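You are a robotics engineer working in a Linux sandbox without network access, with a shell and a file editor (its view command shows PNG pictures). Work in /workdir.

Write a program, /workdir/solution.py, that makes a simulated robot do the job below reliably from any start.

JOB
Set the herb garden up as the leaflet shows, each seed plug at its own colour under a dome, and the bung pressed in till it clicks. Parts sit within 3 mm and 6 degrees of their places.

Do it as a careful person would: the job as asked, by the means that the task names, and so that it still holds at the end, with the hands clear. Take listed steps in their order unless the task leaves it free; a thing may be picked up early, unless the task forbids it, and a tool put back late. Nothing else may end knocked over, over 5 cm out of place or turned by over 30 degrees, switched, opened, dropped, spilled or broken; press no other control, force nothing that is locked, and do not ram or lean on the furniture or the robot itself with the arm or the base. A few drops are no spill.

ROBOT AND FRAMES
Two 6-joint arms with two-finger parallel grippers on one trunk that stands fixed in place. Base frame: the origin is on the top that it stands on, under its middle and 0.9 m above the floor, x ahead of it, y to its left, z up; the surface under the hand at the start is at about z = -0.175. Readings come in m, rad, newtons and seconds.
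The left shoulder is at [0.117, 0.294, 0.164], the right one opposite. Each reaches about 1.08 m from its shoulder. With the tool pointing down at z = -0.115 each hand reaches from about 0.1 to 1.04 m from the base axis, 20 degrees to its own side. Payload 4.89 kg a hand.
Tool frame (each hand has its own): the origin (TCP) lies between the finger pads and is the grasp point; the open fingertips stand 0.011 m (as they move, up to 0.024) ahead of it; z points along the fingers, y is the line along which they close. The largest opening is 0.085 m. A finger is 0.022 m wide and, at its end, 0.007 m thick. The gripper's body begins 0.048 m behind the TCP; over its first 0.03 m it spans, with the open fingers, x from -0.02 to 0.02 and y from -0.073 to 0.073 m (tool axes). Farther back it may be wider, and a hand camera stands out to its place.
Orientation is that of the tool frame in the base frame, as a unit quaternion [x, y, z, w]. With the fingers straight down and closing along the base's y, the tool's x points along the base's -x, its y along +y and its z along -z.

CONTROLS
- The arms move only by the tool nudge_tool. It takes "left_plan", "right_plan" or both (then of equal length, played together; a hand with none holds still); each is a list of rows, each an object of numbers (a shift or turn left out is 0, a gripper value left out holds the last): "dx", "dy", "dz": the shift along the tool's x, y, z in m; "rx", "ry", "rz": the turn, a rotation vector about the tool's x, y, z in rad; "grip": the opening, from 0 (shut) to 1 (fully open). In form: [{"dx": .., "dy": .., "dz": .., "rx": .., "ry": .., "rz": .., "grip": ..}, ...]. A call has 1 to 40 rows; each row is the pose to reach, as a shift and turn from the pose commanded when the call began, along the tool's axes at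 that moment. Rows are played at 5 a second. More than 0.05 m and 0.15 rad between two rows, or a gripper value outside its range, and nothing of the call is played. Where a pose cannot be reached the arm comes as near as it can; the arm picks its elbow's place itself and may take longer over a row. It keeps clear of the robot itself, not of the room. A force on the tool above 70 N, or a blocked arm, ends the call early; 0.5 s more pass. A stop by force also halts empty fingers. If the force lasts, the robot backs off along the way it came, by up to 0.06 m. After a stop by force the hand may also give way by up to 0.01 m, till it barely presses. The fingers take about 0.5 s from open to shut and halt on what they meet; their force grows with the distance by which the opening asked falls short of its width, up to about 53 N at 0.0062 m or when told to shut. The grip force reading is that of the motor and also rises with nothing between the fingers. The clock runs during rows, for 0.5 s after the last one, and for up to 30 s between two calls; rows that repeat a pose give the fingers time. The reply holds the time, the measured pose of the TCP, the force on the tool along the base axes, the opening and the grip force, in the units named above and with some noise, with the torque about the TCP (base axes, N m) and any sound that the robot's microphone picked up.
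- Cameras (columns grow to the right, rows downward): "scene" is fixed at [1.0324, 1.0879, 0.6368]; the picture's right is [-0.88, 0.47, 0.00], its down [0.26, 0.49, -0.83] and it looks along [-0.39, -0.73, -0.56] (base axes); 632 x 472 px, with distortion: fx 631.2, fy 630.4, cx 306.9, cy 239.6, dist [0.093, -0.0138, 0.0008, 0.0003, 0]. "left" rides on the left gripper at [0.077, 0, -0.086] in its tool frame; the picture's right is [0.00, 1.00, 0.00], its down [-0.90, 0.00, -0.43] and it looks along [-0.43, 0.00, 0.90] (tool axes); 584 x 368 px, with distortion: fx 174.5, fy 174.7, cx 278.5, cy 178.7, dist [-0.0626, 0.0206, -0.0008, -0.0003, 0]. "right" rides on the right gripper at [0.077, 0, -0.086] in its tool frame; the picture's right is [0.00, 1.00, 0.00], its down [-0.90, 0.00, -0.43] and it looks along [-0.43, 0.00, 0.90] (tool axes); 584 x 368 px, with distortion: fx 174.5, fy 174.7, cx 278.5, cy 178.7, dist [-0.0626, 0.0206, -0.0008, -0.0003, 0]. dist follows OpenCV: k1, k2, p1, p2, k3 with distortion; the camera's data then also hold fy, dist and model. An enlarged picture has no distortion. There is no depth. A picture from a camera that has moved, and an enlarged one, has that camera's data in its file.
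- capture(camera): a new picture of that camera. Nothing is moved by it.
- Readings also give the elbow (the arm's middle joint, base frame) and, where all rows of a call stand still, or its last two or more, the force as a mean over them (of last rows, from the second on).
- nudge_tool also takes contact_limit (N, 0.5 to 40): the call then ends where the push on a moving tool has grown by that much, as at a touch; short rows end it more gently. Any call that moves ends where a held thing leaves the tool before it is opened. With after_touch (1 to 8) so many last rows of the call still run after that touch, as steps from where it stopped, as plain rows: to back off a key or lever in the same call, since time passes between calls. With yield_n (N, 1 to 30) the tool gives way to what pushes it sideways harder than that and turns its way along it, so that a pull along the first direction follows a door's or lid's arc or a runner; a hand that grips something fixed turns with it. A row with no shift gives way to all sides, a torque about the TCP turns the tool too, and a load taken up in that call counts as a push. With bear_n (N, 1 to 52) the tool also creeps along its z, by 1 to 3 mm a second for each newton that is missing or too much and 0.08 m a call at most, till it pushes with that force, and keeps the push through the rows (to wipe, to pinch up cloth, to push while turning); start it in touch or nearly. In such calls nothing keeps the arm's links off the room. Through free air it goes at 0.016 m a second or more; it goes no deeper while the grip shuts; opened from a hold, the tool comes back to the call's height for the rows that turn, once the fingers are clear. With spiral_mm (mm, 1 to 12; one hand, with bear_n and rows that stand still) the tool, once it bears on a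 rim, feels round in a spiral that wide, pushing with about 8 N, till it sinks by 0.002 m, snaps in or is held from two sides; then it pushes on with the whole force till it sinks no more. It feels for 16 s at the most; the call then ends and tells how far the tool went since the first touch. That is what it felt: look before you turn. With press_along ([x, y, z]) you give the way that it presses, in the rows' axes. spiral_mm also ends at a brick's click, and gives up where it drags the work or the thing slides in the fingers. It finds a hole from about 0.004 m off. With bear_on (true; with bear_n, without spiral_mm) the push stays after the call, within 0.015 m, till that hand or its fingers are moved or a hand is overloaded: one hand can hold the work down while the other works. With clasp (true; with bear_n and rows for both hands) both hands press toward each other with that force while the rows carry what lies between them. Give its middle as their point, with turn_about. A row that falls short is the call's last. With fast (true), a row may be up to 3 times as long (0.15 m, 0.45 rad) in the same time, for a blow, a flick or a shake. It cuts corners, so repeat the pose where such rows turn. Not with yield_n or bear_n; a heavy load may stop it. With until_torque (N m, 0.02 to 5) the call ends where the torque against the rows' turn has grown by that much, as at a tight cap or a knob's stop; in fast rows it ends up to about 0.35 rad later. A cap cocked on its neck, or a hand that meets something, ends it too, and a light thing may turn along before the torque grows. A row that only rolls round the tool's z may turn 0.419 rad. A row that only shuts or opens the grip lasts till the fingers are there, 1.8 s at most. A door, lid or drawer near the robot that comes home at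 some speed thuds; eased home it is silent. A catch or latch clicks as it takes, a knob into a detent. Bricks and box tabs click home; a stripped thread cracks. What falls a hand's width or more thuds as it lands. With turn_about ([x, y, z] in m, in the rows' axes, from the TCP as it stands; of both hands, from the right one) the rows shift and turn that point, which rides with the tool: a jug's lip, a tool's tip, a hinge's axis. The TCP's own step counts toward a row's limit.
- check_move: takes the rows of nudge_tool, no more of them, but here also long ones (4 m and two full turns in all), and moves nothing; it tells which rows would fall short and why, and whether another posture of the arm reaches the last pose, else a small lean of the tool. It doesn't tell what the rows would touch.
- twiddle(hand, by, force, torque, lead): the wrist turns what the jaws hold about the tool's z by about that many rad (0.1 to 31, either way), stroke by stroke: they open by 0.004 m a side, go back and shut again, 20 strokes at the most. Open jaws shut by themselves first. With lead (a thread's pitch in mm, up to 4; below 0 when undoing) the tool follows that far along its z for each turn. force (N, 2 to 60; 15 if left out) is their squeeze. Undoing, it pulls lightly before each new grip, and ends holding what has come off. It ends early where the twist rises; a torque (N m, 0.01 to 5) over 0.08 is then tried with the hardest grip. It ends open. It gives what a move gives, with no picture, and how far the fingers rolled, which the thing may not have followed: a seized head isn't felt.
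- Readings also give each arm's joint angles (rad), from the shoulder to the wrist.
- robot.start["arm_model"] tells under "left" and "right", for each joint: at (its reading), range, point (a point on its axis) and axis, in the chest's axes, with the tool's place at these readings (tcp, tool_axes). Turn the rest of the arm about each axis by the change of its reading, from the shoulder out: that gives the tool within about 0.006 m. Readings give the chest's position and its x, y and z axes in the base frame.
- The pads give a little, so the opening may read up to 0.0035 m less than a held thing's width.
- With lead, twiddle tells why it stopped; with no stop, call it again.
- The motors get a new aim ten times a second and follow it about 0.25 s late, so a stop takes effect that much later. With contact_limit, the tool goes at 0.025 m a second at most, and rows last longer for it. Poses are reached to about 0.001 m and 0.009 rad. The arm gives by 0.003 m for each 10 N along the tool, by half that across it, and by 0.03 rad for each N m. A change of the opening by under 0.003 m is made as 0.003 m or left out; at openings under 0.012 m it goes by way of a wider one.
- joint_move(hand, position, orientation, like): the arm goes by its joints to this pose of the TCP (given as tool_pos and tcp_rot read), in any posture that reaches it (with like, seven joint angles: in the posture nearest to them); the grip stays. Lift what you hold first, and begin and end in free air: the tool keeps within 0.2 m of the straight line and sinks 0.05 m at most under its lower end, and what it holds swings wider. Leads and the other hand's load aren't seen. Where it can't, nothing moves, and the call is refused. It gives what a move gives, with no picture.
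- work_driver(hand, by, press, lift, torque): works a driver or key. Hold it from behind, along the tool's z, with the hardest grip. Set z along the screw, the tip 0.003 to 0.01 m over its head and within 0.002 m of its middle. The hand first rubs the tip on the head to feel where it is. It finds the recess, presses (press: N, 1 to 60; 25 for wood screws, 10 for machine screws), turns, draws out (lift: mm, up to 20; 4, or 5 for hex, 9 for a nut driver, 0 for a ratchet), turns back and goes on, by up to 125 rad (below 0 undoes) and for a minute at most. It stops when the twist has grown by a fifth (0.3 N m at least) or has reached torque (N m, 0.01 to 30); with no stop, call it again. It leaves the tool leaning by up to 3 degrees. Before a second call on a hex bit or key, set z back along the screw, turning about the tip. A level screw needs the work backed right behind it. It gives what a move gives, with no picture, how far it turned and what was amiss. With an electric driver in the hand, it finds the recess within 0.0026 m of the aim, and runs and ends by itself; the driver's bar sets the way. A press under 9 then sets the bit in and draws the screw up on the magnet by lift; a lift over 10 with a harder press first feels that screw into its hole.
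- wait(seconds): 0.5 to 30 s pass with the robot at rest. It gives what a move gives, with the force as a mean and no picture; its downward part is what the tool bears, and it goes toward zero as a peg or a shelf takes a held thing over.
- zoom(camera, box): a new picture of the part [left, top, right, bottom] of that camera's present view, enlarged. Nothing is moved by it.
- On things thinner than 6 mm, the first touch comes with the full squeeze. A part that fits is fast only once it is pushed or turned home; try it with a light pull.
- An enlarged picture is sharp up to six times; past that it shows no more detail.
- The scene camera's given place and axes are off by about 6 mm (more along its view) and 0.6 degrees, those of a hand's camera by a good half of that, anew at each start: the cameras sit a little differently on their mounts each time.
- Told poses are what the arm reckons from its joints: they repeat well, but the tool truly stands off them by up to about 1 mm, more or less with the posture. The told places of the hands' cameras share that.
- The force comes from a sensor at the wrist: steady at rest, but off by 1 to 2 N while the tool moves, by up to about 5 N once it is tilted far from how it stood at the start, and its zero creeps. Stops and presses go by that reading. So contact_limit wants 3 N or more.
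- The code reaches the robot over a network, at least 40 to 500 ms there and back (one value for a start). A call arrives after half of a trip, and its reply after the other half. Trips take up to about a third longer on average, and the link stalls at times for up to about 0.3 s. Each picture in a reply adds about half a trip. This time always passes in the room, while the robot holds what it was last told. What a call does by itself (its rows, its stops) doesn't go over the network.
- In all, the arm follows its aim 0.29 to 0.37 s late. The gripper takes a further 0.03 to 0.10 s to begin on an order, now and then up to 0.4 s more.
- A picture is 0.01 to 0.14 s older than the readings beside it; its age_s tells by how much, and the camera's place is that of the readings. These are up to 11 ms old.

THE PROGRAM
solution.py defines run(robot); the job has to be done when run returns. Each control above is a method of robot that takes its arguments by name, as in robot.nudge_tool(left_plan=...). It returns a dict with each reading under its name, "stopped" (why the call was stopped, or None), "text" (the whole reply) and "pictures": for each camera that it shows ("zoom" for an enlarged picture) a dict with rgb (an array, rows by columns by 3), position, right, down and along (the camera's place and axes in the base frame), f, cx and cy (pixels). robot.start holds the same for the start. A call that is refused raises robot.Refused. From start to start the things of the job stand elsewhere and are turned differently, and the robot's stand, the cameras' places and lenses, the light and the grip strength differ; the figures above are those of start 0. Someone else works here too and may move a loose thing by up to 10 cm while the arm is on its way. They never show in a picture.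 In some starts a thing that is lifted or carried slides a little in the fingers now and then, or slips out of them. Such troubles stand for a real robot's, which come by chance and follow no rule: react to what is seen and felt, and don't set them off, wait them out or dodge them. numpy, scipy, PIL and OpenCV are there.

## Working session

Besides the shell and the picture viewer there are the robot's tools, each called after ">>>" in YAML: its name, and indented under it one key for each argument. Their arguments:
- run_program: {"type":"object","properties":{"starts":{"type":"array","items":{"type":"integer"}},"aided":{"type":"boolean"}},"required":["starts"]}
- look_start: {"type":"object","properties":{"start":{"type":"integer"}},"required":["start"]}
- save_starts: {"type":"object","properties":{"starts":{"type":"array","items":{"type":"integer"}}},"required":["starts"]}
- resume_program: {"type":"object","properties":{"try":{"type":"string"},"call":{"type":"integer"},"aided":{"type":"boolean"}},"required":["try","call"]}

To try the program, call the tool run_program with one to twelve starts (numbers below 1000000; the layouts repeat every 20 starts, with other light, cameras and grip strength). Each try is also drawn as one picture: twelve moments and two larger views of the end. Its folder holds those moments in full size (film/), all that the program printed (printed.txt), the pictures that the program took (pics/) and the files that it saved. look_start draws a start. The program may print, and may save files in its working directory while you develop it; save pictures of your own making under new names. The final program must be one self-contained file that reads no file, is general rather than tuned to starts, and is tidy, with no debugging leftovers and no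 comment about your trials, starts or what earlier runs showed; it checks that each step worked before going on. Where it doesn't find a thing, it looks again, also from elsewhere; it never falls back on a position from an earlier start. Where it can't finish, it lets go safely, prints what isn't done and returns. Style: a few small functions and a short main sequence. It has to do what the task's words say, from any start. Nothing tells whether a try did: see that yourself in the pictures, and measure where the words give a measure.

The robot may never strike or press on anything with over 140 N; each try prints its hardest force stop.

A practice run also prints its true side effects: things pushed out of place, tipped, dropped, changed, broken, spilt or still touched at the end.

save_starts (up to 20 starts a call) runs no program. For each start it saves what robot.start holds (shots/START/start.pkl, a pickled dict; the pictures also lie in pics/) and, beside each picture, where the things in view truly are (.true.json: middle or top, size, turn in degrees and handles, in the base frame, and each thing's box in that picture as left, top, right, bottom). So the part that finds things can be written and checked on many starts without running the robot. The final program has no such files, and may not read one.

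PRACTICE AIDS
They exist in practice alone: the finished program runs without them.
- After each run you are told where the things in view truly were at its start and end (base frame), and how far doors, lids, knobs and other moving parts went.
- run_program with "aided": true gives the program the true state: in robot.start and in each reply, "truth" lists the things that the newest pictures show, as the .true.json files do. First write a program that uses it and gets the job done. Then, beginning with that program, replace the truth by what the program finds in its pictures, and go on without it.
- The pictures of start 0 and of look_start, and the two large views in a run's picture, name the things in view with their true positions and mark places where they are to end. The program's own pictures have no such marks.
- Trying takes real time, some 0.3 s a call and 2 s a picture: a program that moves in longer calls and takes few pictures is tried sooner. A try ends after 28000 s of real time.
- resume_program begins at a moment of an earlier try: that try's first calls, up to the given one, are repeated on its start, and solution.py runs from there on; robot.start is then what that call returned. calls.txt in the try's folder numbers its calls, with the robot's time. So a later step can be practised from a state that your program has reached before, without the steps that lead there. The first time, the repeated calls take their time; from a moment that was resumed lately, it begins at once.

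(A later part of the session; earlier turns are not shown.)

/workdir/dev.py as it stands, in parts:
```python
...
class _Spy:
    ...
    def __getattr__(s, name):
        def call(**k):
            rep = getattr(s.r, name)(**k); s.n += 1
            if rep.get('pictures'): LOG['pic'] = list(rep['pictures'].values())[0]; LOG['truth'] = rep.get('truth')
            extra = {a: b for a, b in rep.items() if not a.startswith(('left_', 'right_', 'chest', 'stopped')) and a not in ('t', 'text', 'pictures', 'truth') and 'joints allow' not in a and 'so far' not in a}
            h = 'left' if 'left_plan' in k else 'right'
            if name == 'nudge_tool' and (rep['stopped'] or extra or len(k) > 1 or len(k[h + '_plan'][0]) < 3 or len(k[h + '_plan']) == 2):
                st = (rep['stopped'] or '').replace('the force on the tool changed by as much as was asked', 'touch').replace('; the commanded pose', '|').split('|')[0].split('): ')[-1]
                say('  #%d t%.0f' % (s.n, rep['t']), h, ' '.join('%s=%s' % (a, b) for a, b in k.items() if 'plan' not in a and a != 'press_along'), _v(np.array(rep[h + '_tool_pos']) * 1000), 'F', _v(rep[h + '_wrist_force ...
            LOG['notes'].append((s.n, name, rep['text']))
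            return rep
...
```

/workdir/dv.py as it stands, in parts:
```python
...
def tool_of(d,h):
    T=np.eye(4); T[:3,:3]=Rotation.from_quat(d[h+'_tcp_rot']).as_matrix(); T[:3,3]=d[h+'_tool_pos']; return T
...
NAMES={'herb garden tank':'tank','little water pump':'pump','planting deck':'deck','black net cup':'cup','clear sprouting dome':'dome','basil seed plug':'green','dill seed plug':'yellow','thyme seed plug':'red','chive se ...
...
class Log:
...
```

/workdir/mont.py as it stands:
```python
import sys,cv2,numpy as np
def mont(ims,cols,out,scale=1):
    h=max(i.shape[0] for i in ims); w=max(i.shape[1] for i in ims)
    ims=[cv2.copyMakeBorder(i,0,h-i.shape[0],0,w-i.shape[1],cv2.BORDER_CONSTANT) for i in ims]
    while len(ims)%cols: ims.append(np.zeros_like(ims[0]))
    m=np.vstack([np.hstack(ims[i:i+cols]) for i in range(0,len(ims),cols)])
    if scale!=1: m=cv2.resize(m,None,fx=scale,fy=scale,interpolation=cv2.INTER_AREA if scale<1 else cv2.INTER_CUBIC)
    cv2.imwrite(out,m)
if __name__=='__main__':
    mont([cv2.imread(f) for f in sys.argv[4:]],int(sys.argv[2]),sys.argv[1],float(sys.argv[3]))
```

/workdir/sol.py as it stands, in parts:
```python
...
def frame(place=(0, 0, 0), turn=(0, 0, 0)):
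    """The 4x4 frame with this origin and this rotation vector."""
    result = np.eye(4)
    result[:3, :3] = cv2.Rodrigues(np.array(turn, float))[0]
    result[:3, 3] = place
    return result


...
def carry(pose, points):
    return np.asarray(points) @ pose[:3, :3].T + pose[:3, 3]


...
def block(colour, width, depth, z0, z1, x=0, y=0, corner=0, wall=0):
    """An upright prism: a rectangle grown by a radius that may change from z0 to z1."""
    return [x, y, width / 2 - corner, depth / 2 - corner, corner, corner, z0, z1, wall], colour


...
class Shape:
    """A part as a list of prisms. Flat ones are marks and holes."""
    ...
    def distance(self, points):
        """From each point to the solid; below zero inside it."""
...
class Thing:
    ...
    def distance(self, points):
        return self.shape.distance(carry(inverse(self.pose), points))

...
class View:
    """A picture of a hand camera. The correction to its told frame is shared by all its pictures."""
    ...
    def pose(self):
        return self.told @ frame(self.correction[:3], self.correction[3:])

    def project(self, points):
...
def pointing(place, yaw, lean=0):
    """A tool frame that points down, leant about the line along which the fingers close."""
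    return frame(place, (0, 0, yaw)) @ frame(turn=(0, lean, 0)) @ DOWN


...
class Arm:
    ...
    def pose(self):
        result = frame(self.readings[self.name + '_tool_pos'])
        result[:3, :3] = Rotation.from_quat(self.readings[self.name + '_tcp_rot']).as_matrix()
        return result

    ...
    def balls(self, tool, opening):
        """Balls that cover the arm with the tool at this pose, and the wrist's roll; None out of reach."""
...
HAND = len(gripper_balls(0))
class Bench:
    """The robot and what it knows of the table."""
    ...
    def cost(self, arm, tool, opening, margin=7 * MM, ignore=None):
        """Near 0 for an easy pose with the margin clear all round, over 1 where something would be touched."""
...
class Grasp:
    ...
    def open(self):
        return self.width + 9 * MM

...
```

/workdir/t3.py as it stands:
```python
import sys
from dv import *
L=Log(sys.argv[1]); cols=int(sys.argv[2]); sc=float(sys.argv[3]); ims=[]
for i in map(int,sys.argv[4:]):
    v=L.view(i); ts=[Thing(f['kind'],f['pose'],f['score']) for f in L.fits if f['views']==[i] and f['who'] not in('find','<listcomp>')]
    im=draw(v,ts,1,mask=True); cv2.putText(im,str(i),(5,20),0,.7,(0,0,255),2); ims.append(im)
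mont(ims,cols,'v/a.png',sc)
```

View /workdir/v/a.png

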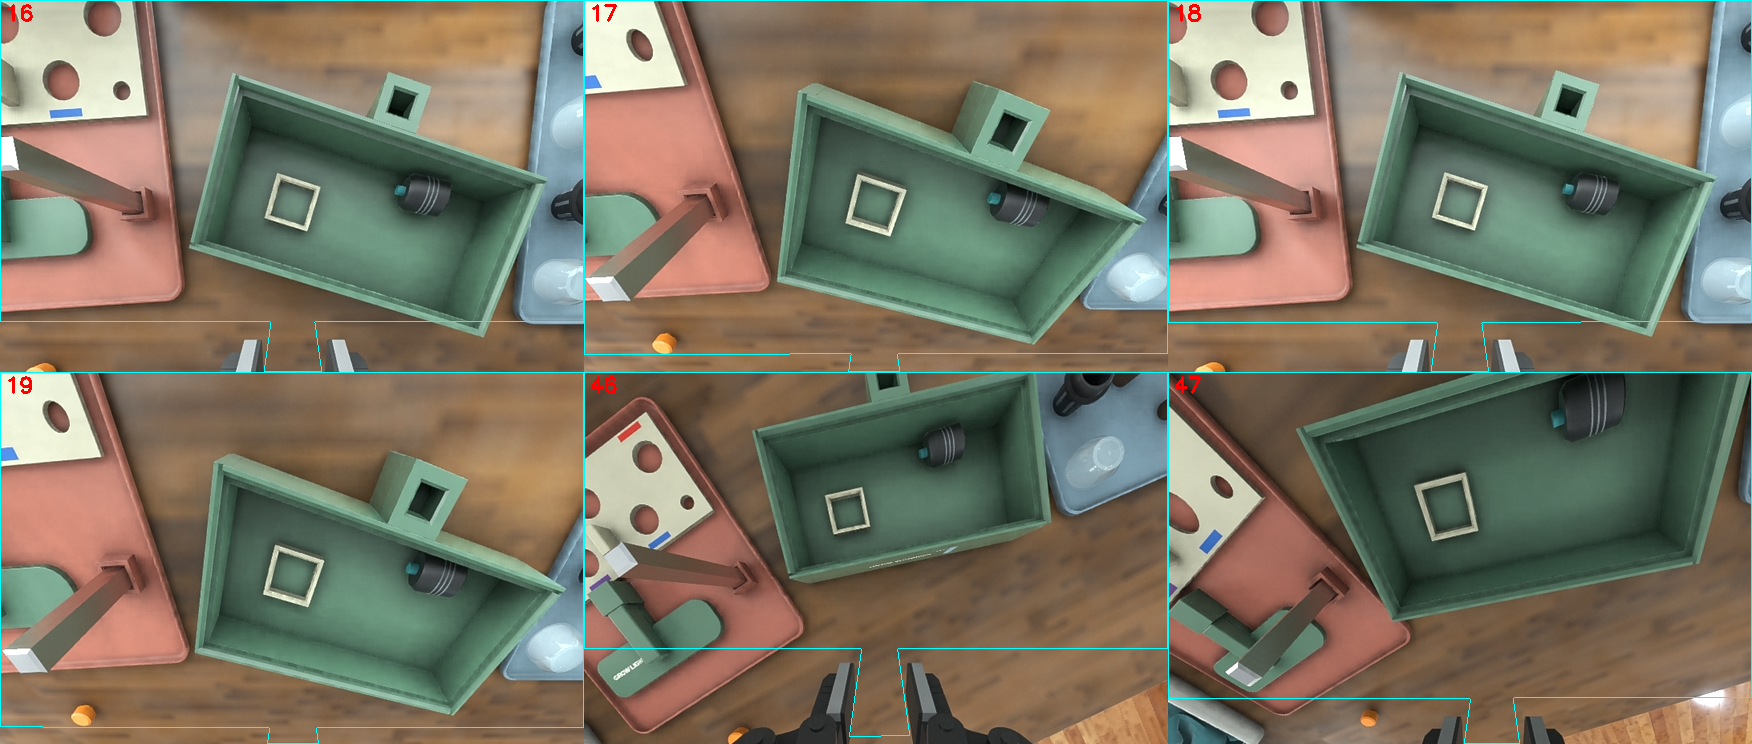

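```bash
cd /workdir && python - <<'E'
from dv import *
for r in ('016_start1','016_start3'):
    L=Log(r); seen=set()
    for n,e in enumerate(L.L['events']):
        if not e['views']: continue
        T=[t for t in L.V[e['views'][0]]['truth'] if NAMES.get(t['name'])==e['kind'] and np.linalg.norm(np.array(t['centre'])[:2]-e['centre'][:2])<.17]
        odd=[t for t in T if t['tilt']>10 or e['kind'] not in('cup','dome')]
        key=(e['kind'],str([(t['centre'],t['tilt']) for t in odd]))
        if key in seen: continue
        seen.add(key)
        print(r[-1],n,e['kind'],e['views'],[(t['centre'],t['tilt'],t['yaw']) for t in odd])
E
```

```text
1 0 pump [16, 17] [([0.546, 0.004, -0.147], 90, 169.0)]
1 6 pump [86, 87] []
1 32 deck [384, 385] [([0.418, -0.358, -0.154], 2, 90.0)]
1 33 cup [390, 391] []
1 37 cup [403, 404] [([0.55, -0.053, -0.097], 45, 10.0)]
1 40 cup [415, 416] [([0.451, 0.173, -0.153], 75, 51.0)]
1 42 cup [437, 438] [([0.488, 0.326, -0.153], 75, 172.0)]
1 43 cup [444, 445] [([0.451, 0.174, -0.153], 75, 52.0), ([0.488, 0.326, -0.153], 75, 172.0)]
1 44 cup [480, 481] [([0.451, 0.173, -0.153], 75, 54.0), ([0.488, 0.326, -0.153], 75, 172.0)]
1 45 green [492, 493] [([0.526, 0.264, -0.159], 86, 31.0)]
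1 49 green [501, 502] [([0.414, -0.298, -0.159], 86, 44.0)]
1 50 green [503, 504] []
1 51 green [506, 507] [([0.458, -0.277, -0.159], 86, 124.0)]
1 52 green [509, 510] [([0.417, -0.297, -0.159], 86, 92.0)]
1 53 green [512, 513] [([0.416, -0.297, -0.159], 86, 92.0)]
1 54 green [515, 516] [([0.415, -0.297, -0.159], 86, 91.0)]
1 55 green [518, 519] [([0.414, -0.297, -0.159], 86, 92.0)]
1 56 green [521, 522] [([0.415, -0.296, -0.159], 86, 91.0)]
1 57 green [524, 525] [([0.414, -0.296, -0.159], 86, 91.0)]
1 58 green [527, 528] [([0.413, -0.297, -0.159], 86, 91.0)]
1 59 green [530, 531] [([0.413, -0.296, -0.159], 86, 91.0)]
1 60 green [533, 534] [([0.411, -0.297, -0.159], 86, 93.0)]
1 61 green [536, 537] [([0.412, -0.296, -0.159], 86, 91.0)]
1 62 yellow [538, 539] [([0.43, 0.239, -0.144], 0, 85.0)]
1 63 yellow [540, 541] []
1 64 yellow [543, 544] [([0.468, 0.07, -0.163], 86, 74.0)]
1 67 yellow [552, 553] [([0.421, -0.371, -0.159], 86, 31.0)]
1 68 yellow [555, 556] [([0.421, -0.371, -0.144], 0, 79.0)]
1 69 red [560, 561] []
1 70 dome [565, 566] []
1 75 bung [587, 588] []
1 109 post [679, 680] []
3 0 pump [16, 17] [([0.516, -0.001, -0.141], 0, 85.0)]
3 1 deck [23, 24] [([0.427, -0.237, -0.158], 0, 88.0)]
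3 2 cup [30, 31] []
3 3 cup [51, 52] [([0.438, 0.324, -0.153], 75, 87.0)]
3 6 cup [62, 63] [([0.384, 0.195, -0.157], 75, 90.0)]
3 11 cup [97, 98] [([0.43, -0.18, -0.153], 75, 28.0)]
3 13 green [106, 107] [([0.514, 0.247, -0.144], 0, 82.0)]
3 14 yellow [115, 116] [([0.402, 0.339, -0.159], 86, 143.0)]
3 15 yellow [118, 119] [([0.429, -0.176, -0.144], 0, 9.0)]
3 16 purple [131, 132] [([0.611, 0.16, -0.163], 86, 43.0)]
3 17 purple [134, 135] [([0.43, -0.174, -0.159], 86, 49.0)]
3 18 purple [137, 138] [([0.439, -0.178, -0.144], 0, 170.0)]
3 19 blue [142, 143] [([0.573, 0.334, -0.159], 86, 158.0)]
3 22 blue [147, 148] []
3 23 blue [154, 155] [([0.436, -0.18, -0.159], 86, 152.0)]
3 25 blue [170, 171] [([0.434, -0.179, -0.159], 86, -57.0)]
3 26 blue [173, 174] [([0.425, -0.177, -0.144], 0, -109.0)]
3 27 dome [178, 179] []
3 36 dome [218, 219] [([0.541, 0.334, -0.154], 180, 132.0)]
3 37 bung [221, 222] []
3 38 post [226, 227] []
3 43 lamp [245, 246] []
```

```bash
cd /workdir && python t3.py 016_start1 4 .75 390 403 415 437 492 543 587 588 && cp v/a.png v/b.png && python t3.py 016_start3 4 .75 51 62 144 154 181 218 221 222 && python -c "
import cv2,numpy as np
cv2.imwrite('v/a.png',np.vstack([cv2.imread('v/b.png'),cv2.imread('v/a.png')]))"
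```

```text
(no output)
```

View /workdir/v/a.png

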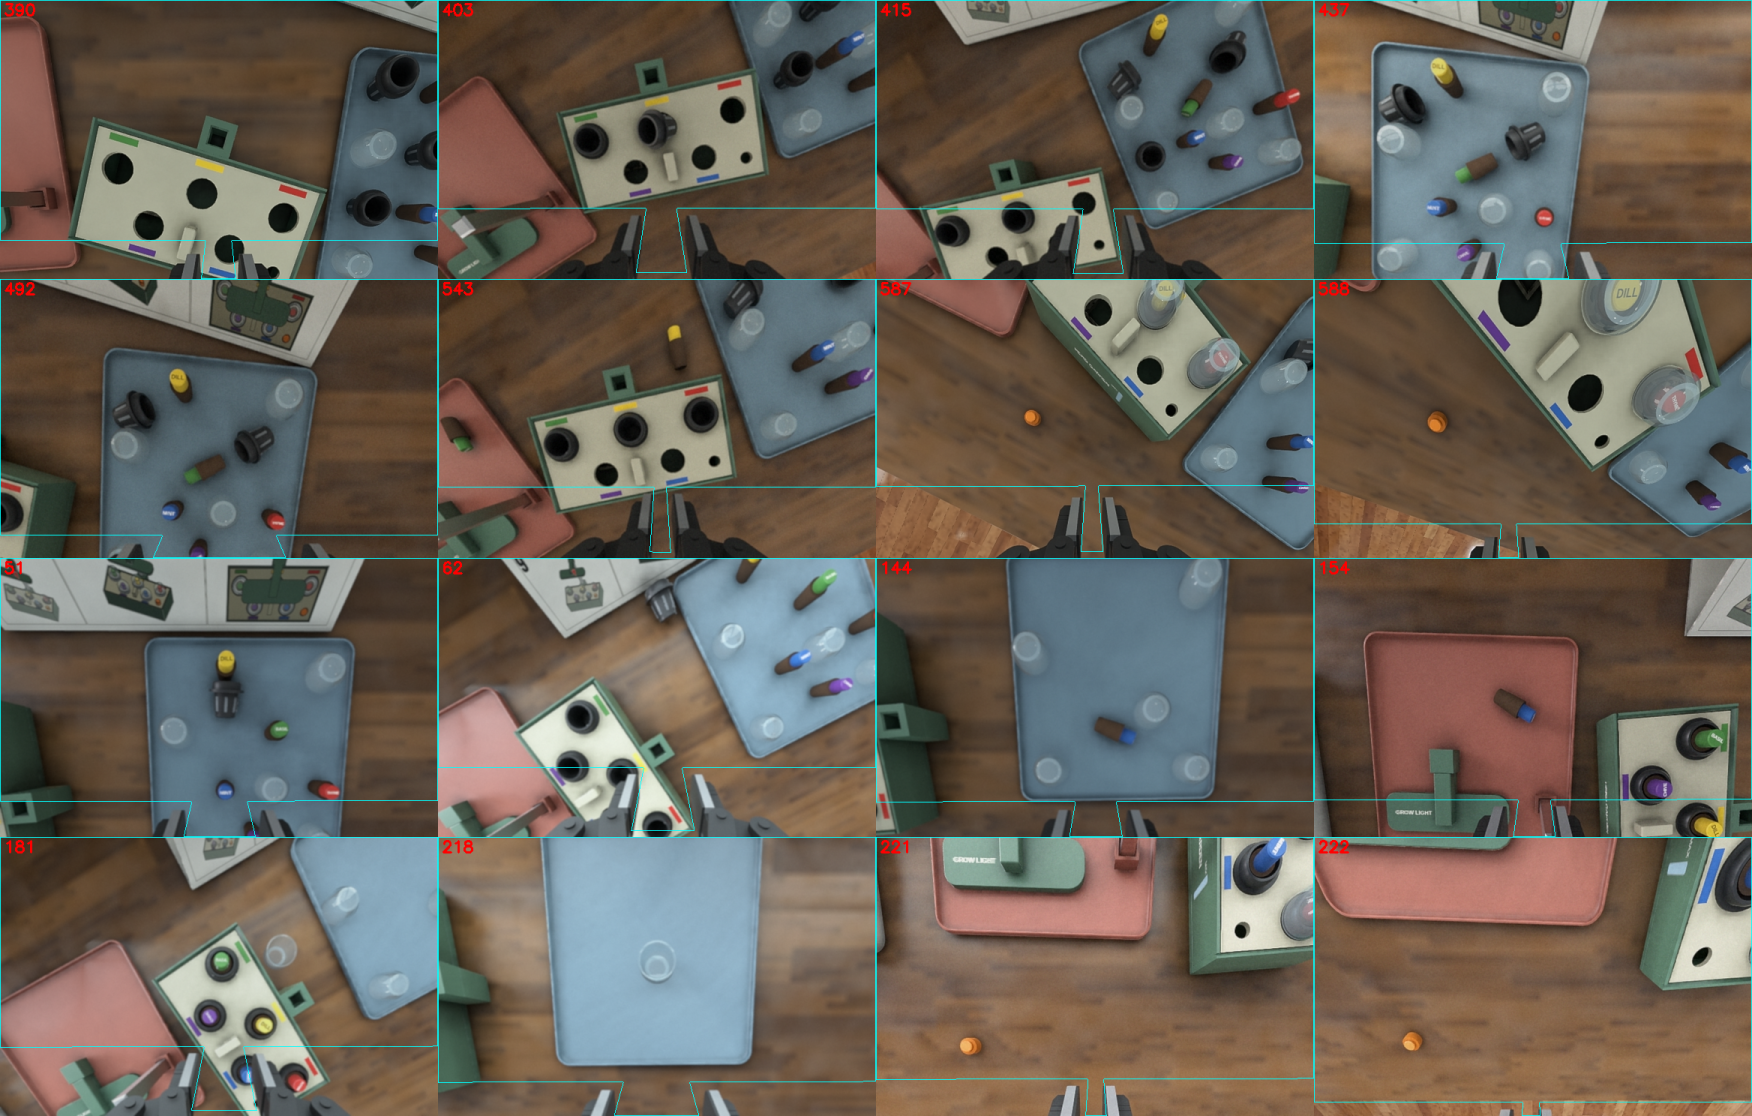

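```bash
cd /workdir && python - <<'E'
from dv import *
ims=[]
for s in (1,3,6,11,13,17):
    d=pickle.load(open(f'shots/{s}/start.pkl','rb')); p=d['pictures']['scene']
    v=View.__new__(View); v.told=np.eye(4); v.told[:3]=np.transpose([p[k] for k in('right','down','along','position')]); v.correction=np.zeros(6)
    v.focus=np.array([p['f'],p.get('fy',p['f'])]); v.centre=np.array([p['cx'],p['cy']]); v.bend=p.get('dist',np.zeros(5))
    im=np.ascontiguousarray(p['rgb'][...,::-1])
    for x,c in ((.1,(0,0,255)),(.15,(0,255,0)),(.2,(255,0,0))):
        U=v.project(np.array([(x,y,0) for y in np.linspace(-.7,.7,15)]))
        for u in U: cv2.circle(im,tuple(np.int32(u)),2,c,-1)
    cv2.putText(im,str(s),(5,20),0,.7,(0,0,255),2); ims.append(cv2.resize(im,(632,472)))
mont(ims,3,'v/a.png',1)
E
```

```text
(no output)
```

View /workdir/v/a.png

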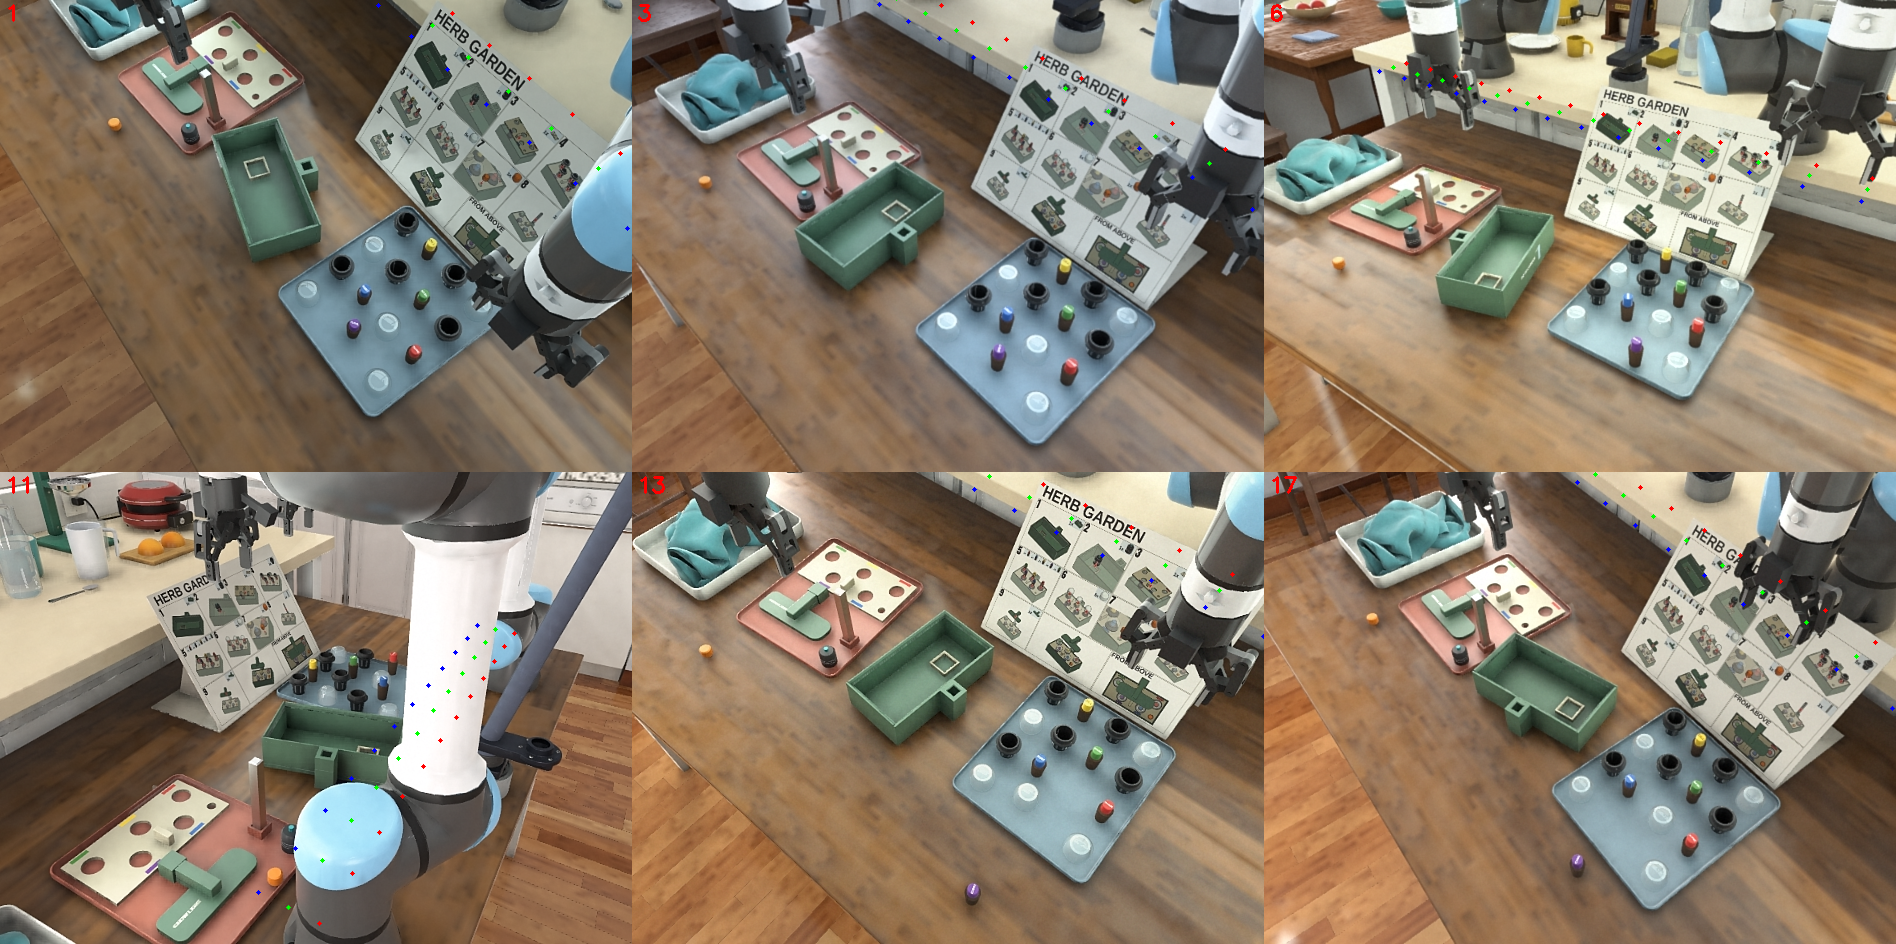

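```bash
cd /workdir && cat > fake.py <<'E'
from dv import *
class Fake:
    Refused=Exception
    def __init__(s,start): s.start=pickle.load(open(f'/workdir/shots/{start%20}/start.pkl','rb'))
def bench_of(L,e,start):
    b=Bench(Fake(start)); b.level=e['level']; b.built=[Thing(k,p.copy(),.7) for k,p in e['built']]; b.loose=[Thing(k,p.copy(),.7) for k,p in e['loose']]
    b.scenery=[Thing('leaflet',f['pose'],f['score']) for f in L.fits if f['kind']=='leaflet' and f['who']=='survey']
    for arm in b.arms:
        rests=[frame(arm.base*(1,1,0),(0,0,arm.side*sw))@pointing((.44,0,b.level+.4),0) for sw in(-.2,0,.3,.6,.9)]
        rests=[p for p in rests if b.cost(arm,p,.085,.025)<.5] or rests[:1]
        arm.rests=[(p,arm.balls(p,.085)[0]) for p in rests]
    return b
def parse(t):
    d={}
    for l in t.split('\n'):
        k,_,v=l.partition(': ')
        try: d[k]=eval(v)
        except Exception: pass
    return d
E
python - <<'E'
from fake import *
C=Shape(block('any',600,3000,-400,0,-170))
for r,s in (('016_start1',1),('016_start3',3)):
    L=Log(r); b=bench_of(L,L.L['events'][0],s); print([len(a.rests) for a in b.arms], b.scenery[0].pose[:3,3])
    for n,name,t in L.L['notes']:
        m=[l for l in t.split('\n') if 'leant' in l]
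        if m:
            d=parse(t); h='left' if 'left' in m[0] else 'right'; arm=b.arms[h=='right']; T=tool_of(d,h); B=arm.balls(T,.03)
            if B is None: print(n,m,'none'); continue
            B=B[0]; dc=C.distance(B[:,:3])-B[:,3]; dl=b.scenery[0].distance(B[:,:3])-B[:,3]
            print(n,m,T[:3,3].round(3),'counter %.3f ball %d'%(dc[:HAND+24].min(),dc[:HAND+24].argmin()-HAND),'leaflet %.3f ball %d'%(dl.min(),dl.argmin()-HAND),d[h+'_joint angles'][:2])
E
```

```text
[2, 5] [ 0.35259511  0.14925139 -0.1788488 ]
134 ['the left upper arm leant on something, up to 6 N'] [0.438 0.719 0.118] counter 0.296 ball -17 leaflet 0.001 ball 35 [-0.948, 0.103]
135 ['the left upper arm leant on something, up to 11 N'] [0.231 0.655 0.116] counter 0.127 ball -50 leaflet 0.011 ball 34 [-1.424, -0.454]
686 ['the left upper arm leant on something, up to 8 N'] [0.23  0.656 0.117] counter 0.127 ball -50 leaflet 0.011 ball 34 [-1.424, -0.45]
775 ['the left upper arm leant on something, up to 5 N'] [0.23  0.656 0.117] counter 0.127 ball -50 leaflet 0.011 ball 34 [-1.424, -0.452]
1483 ['the right forearm leant on something, up to 149 N'] [ 0.415 -0.291 -0.074] counter 0.026 ball 6 leaflet 0.102 ball 8 [0.3, 0.941]
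1484 ['the right forearm leant on something, up to 28 N'] [ 0.416 -0.291 -0.093] counter 0.014 ball 6 leaflet 0.101 ball 8 [0.298, 1.018]
2185 ['the left upper arm leant on something, up to 9 N'] [0.377 0.783 0.044] counter 0.208 ball -7 leaflet 0.002 ball 35 [-1.157, 0.265]
2186 ['the left upper arm leant on something, up to 5 N'] [0.228 0.743 0.034] counter 0.071 ball -49 leaflet 0.021 ball 34 [-1.564, 0.084]
[2, 5] [ 0.35033357  0.25140501 -0.17852237]
560 ['the right forearm leant on something, up to 136 N'] [ 0.423 -0.177 -0.056] counter 0.023 ball 6 leaflet 0.173 ball 9 [0.438, 0.888]
561 ['the right forearm leant on something, up to 54 N'] [ 0.424 -0.178 -0.071] counter 0.013 ball 6 leaflet 0.172 ball 10 [0.435, 0.951]
```

```bash
cd /workdir && python - <<'E'
from fake import *
for r in ('016_start1','016_start3','015_start0','015_start2','010_start3','010_start5'):
    L=Log(r); rows=[]; prev=None
    for n,name,t in L.L['notes']:
        d=parse(t)
        if 'left_joint angles' in d and name=='nudge_tool':
            j=d['left_joint angles'][:2]
            if j!=prev: rows.append((j[0],j[1],n,'left upper arm leant' in t))
            prev=j
    rows.sort(); seen=set(); out=[]
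    for a,b,n,f in rows:
        k=(round(a,1),round(b,1),f)
        if a<-.8 and k not in seen: seen.add(k); out.append('%.2f/%.2f%s'%(a,b,'*' if f else ''))
    print(r,[ (f['pose'][:3,3]*1000).round() for f in L.fits if f['kind']=='leaflet' and f['who']=='survey'],' '.join(out))
E
```

```text
016_start1 [array([ 353.,  149., -179.])] -2.10/-0.62 -1.80/-0.48 -1.69/-0.32 -1.57/0.06 -1.56/0.08* -1.53/-0.28 -1.46/-0.24 -1.42/-0.45* -1.42/-0.46 -1.16/0.27* -0.96/0.11 -0.95/0.10 -0.95/0.10* -0.91/-0.32
016_start3 [array([ 350.,  251., -179.])] 
015_start0 [array([ 350.,  249., -179.])] 
015_start2 [array([ 351.,  200., -181.])] 
010_start3 [array([ 350.,  251., -179.])] 
010_start5 [array([ 351.,  201., -177.])] 
```

```bash
cd /workdir && python - <<'E'
from fake import *
for r,s in (('016_start1',1),('016_start3',3)):
    L=Log(r); b=bench_of(L,L.L['events'][0],s); arm=b.arms[0]; lf=b.scenery[0]; print(arm.base, carry(lf.pose,[(-.21,.306,0),(.21,.306,0)]).round(3))
    for az in np.arange(0,1.8,.15):
        T=frame(arm.base*(1,1,0),(0,0,az))@pointing((.44,0,0),0); B=arm.balls(T,.03)[0]; d=lf.distance(B[:,:3])-B[:,3]
        print('%.2f:%.3f(%d)'%(az+np.arcsin(.1333/.44),d.min(),d.argmin()-HAND),end=' ')
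    print()
E
```

```text
[0.06   0.4203 0.1639] [[ 0.198 -0.06   0.086]
 [ 0.195  0.36   0.083]]
0.31:0.038(35) 0.46:0.023(35) 0.61:0.012(35) 0.76:0.004(35) 0.91:0.001(35) 1.06:0.001(35) 1.21:0.002(35) 1.36:0.008(35) 1.51:0.017(34) 1.66:0.028(34) 1.81:0.042(34) 1.96:0.054(33) 
[0.0601 0.4201 0.164 ] [[0.194 0.042 0.085]
 [0.194 0.462 0.084]]
0.31:0.036(35) 0.46:0.021(35) 0.61:0.010(35) 0.76:0.003(35) 0.91:0.000(35) 1.06:-0.000(35) 1.21:0.001(34) 1.36:0.000(34) 1.51:0.000(34) 1.66:0.000(34) 1.81:0.001(34) 1.96:0.002(34) 
```

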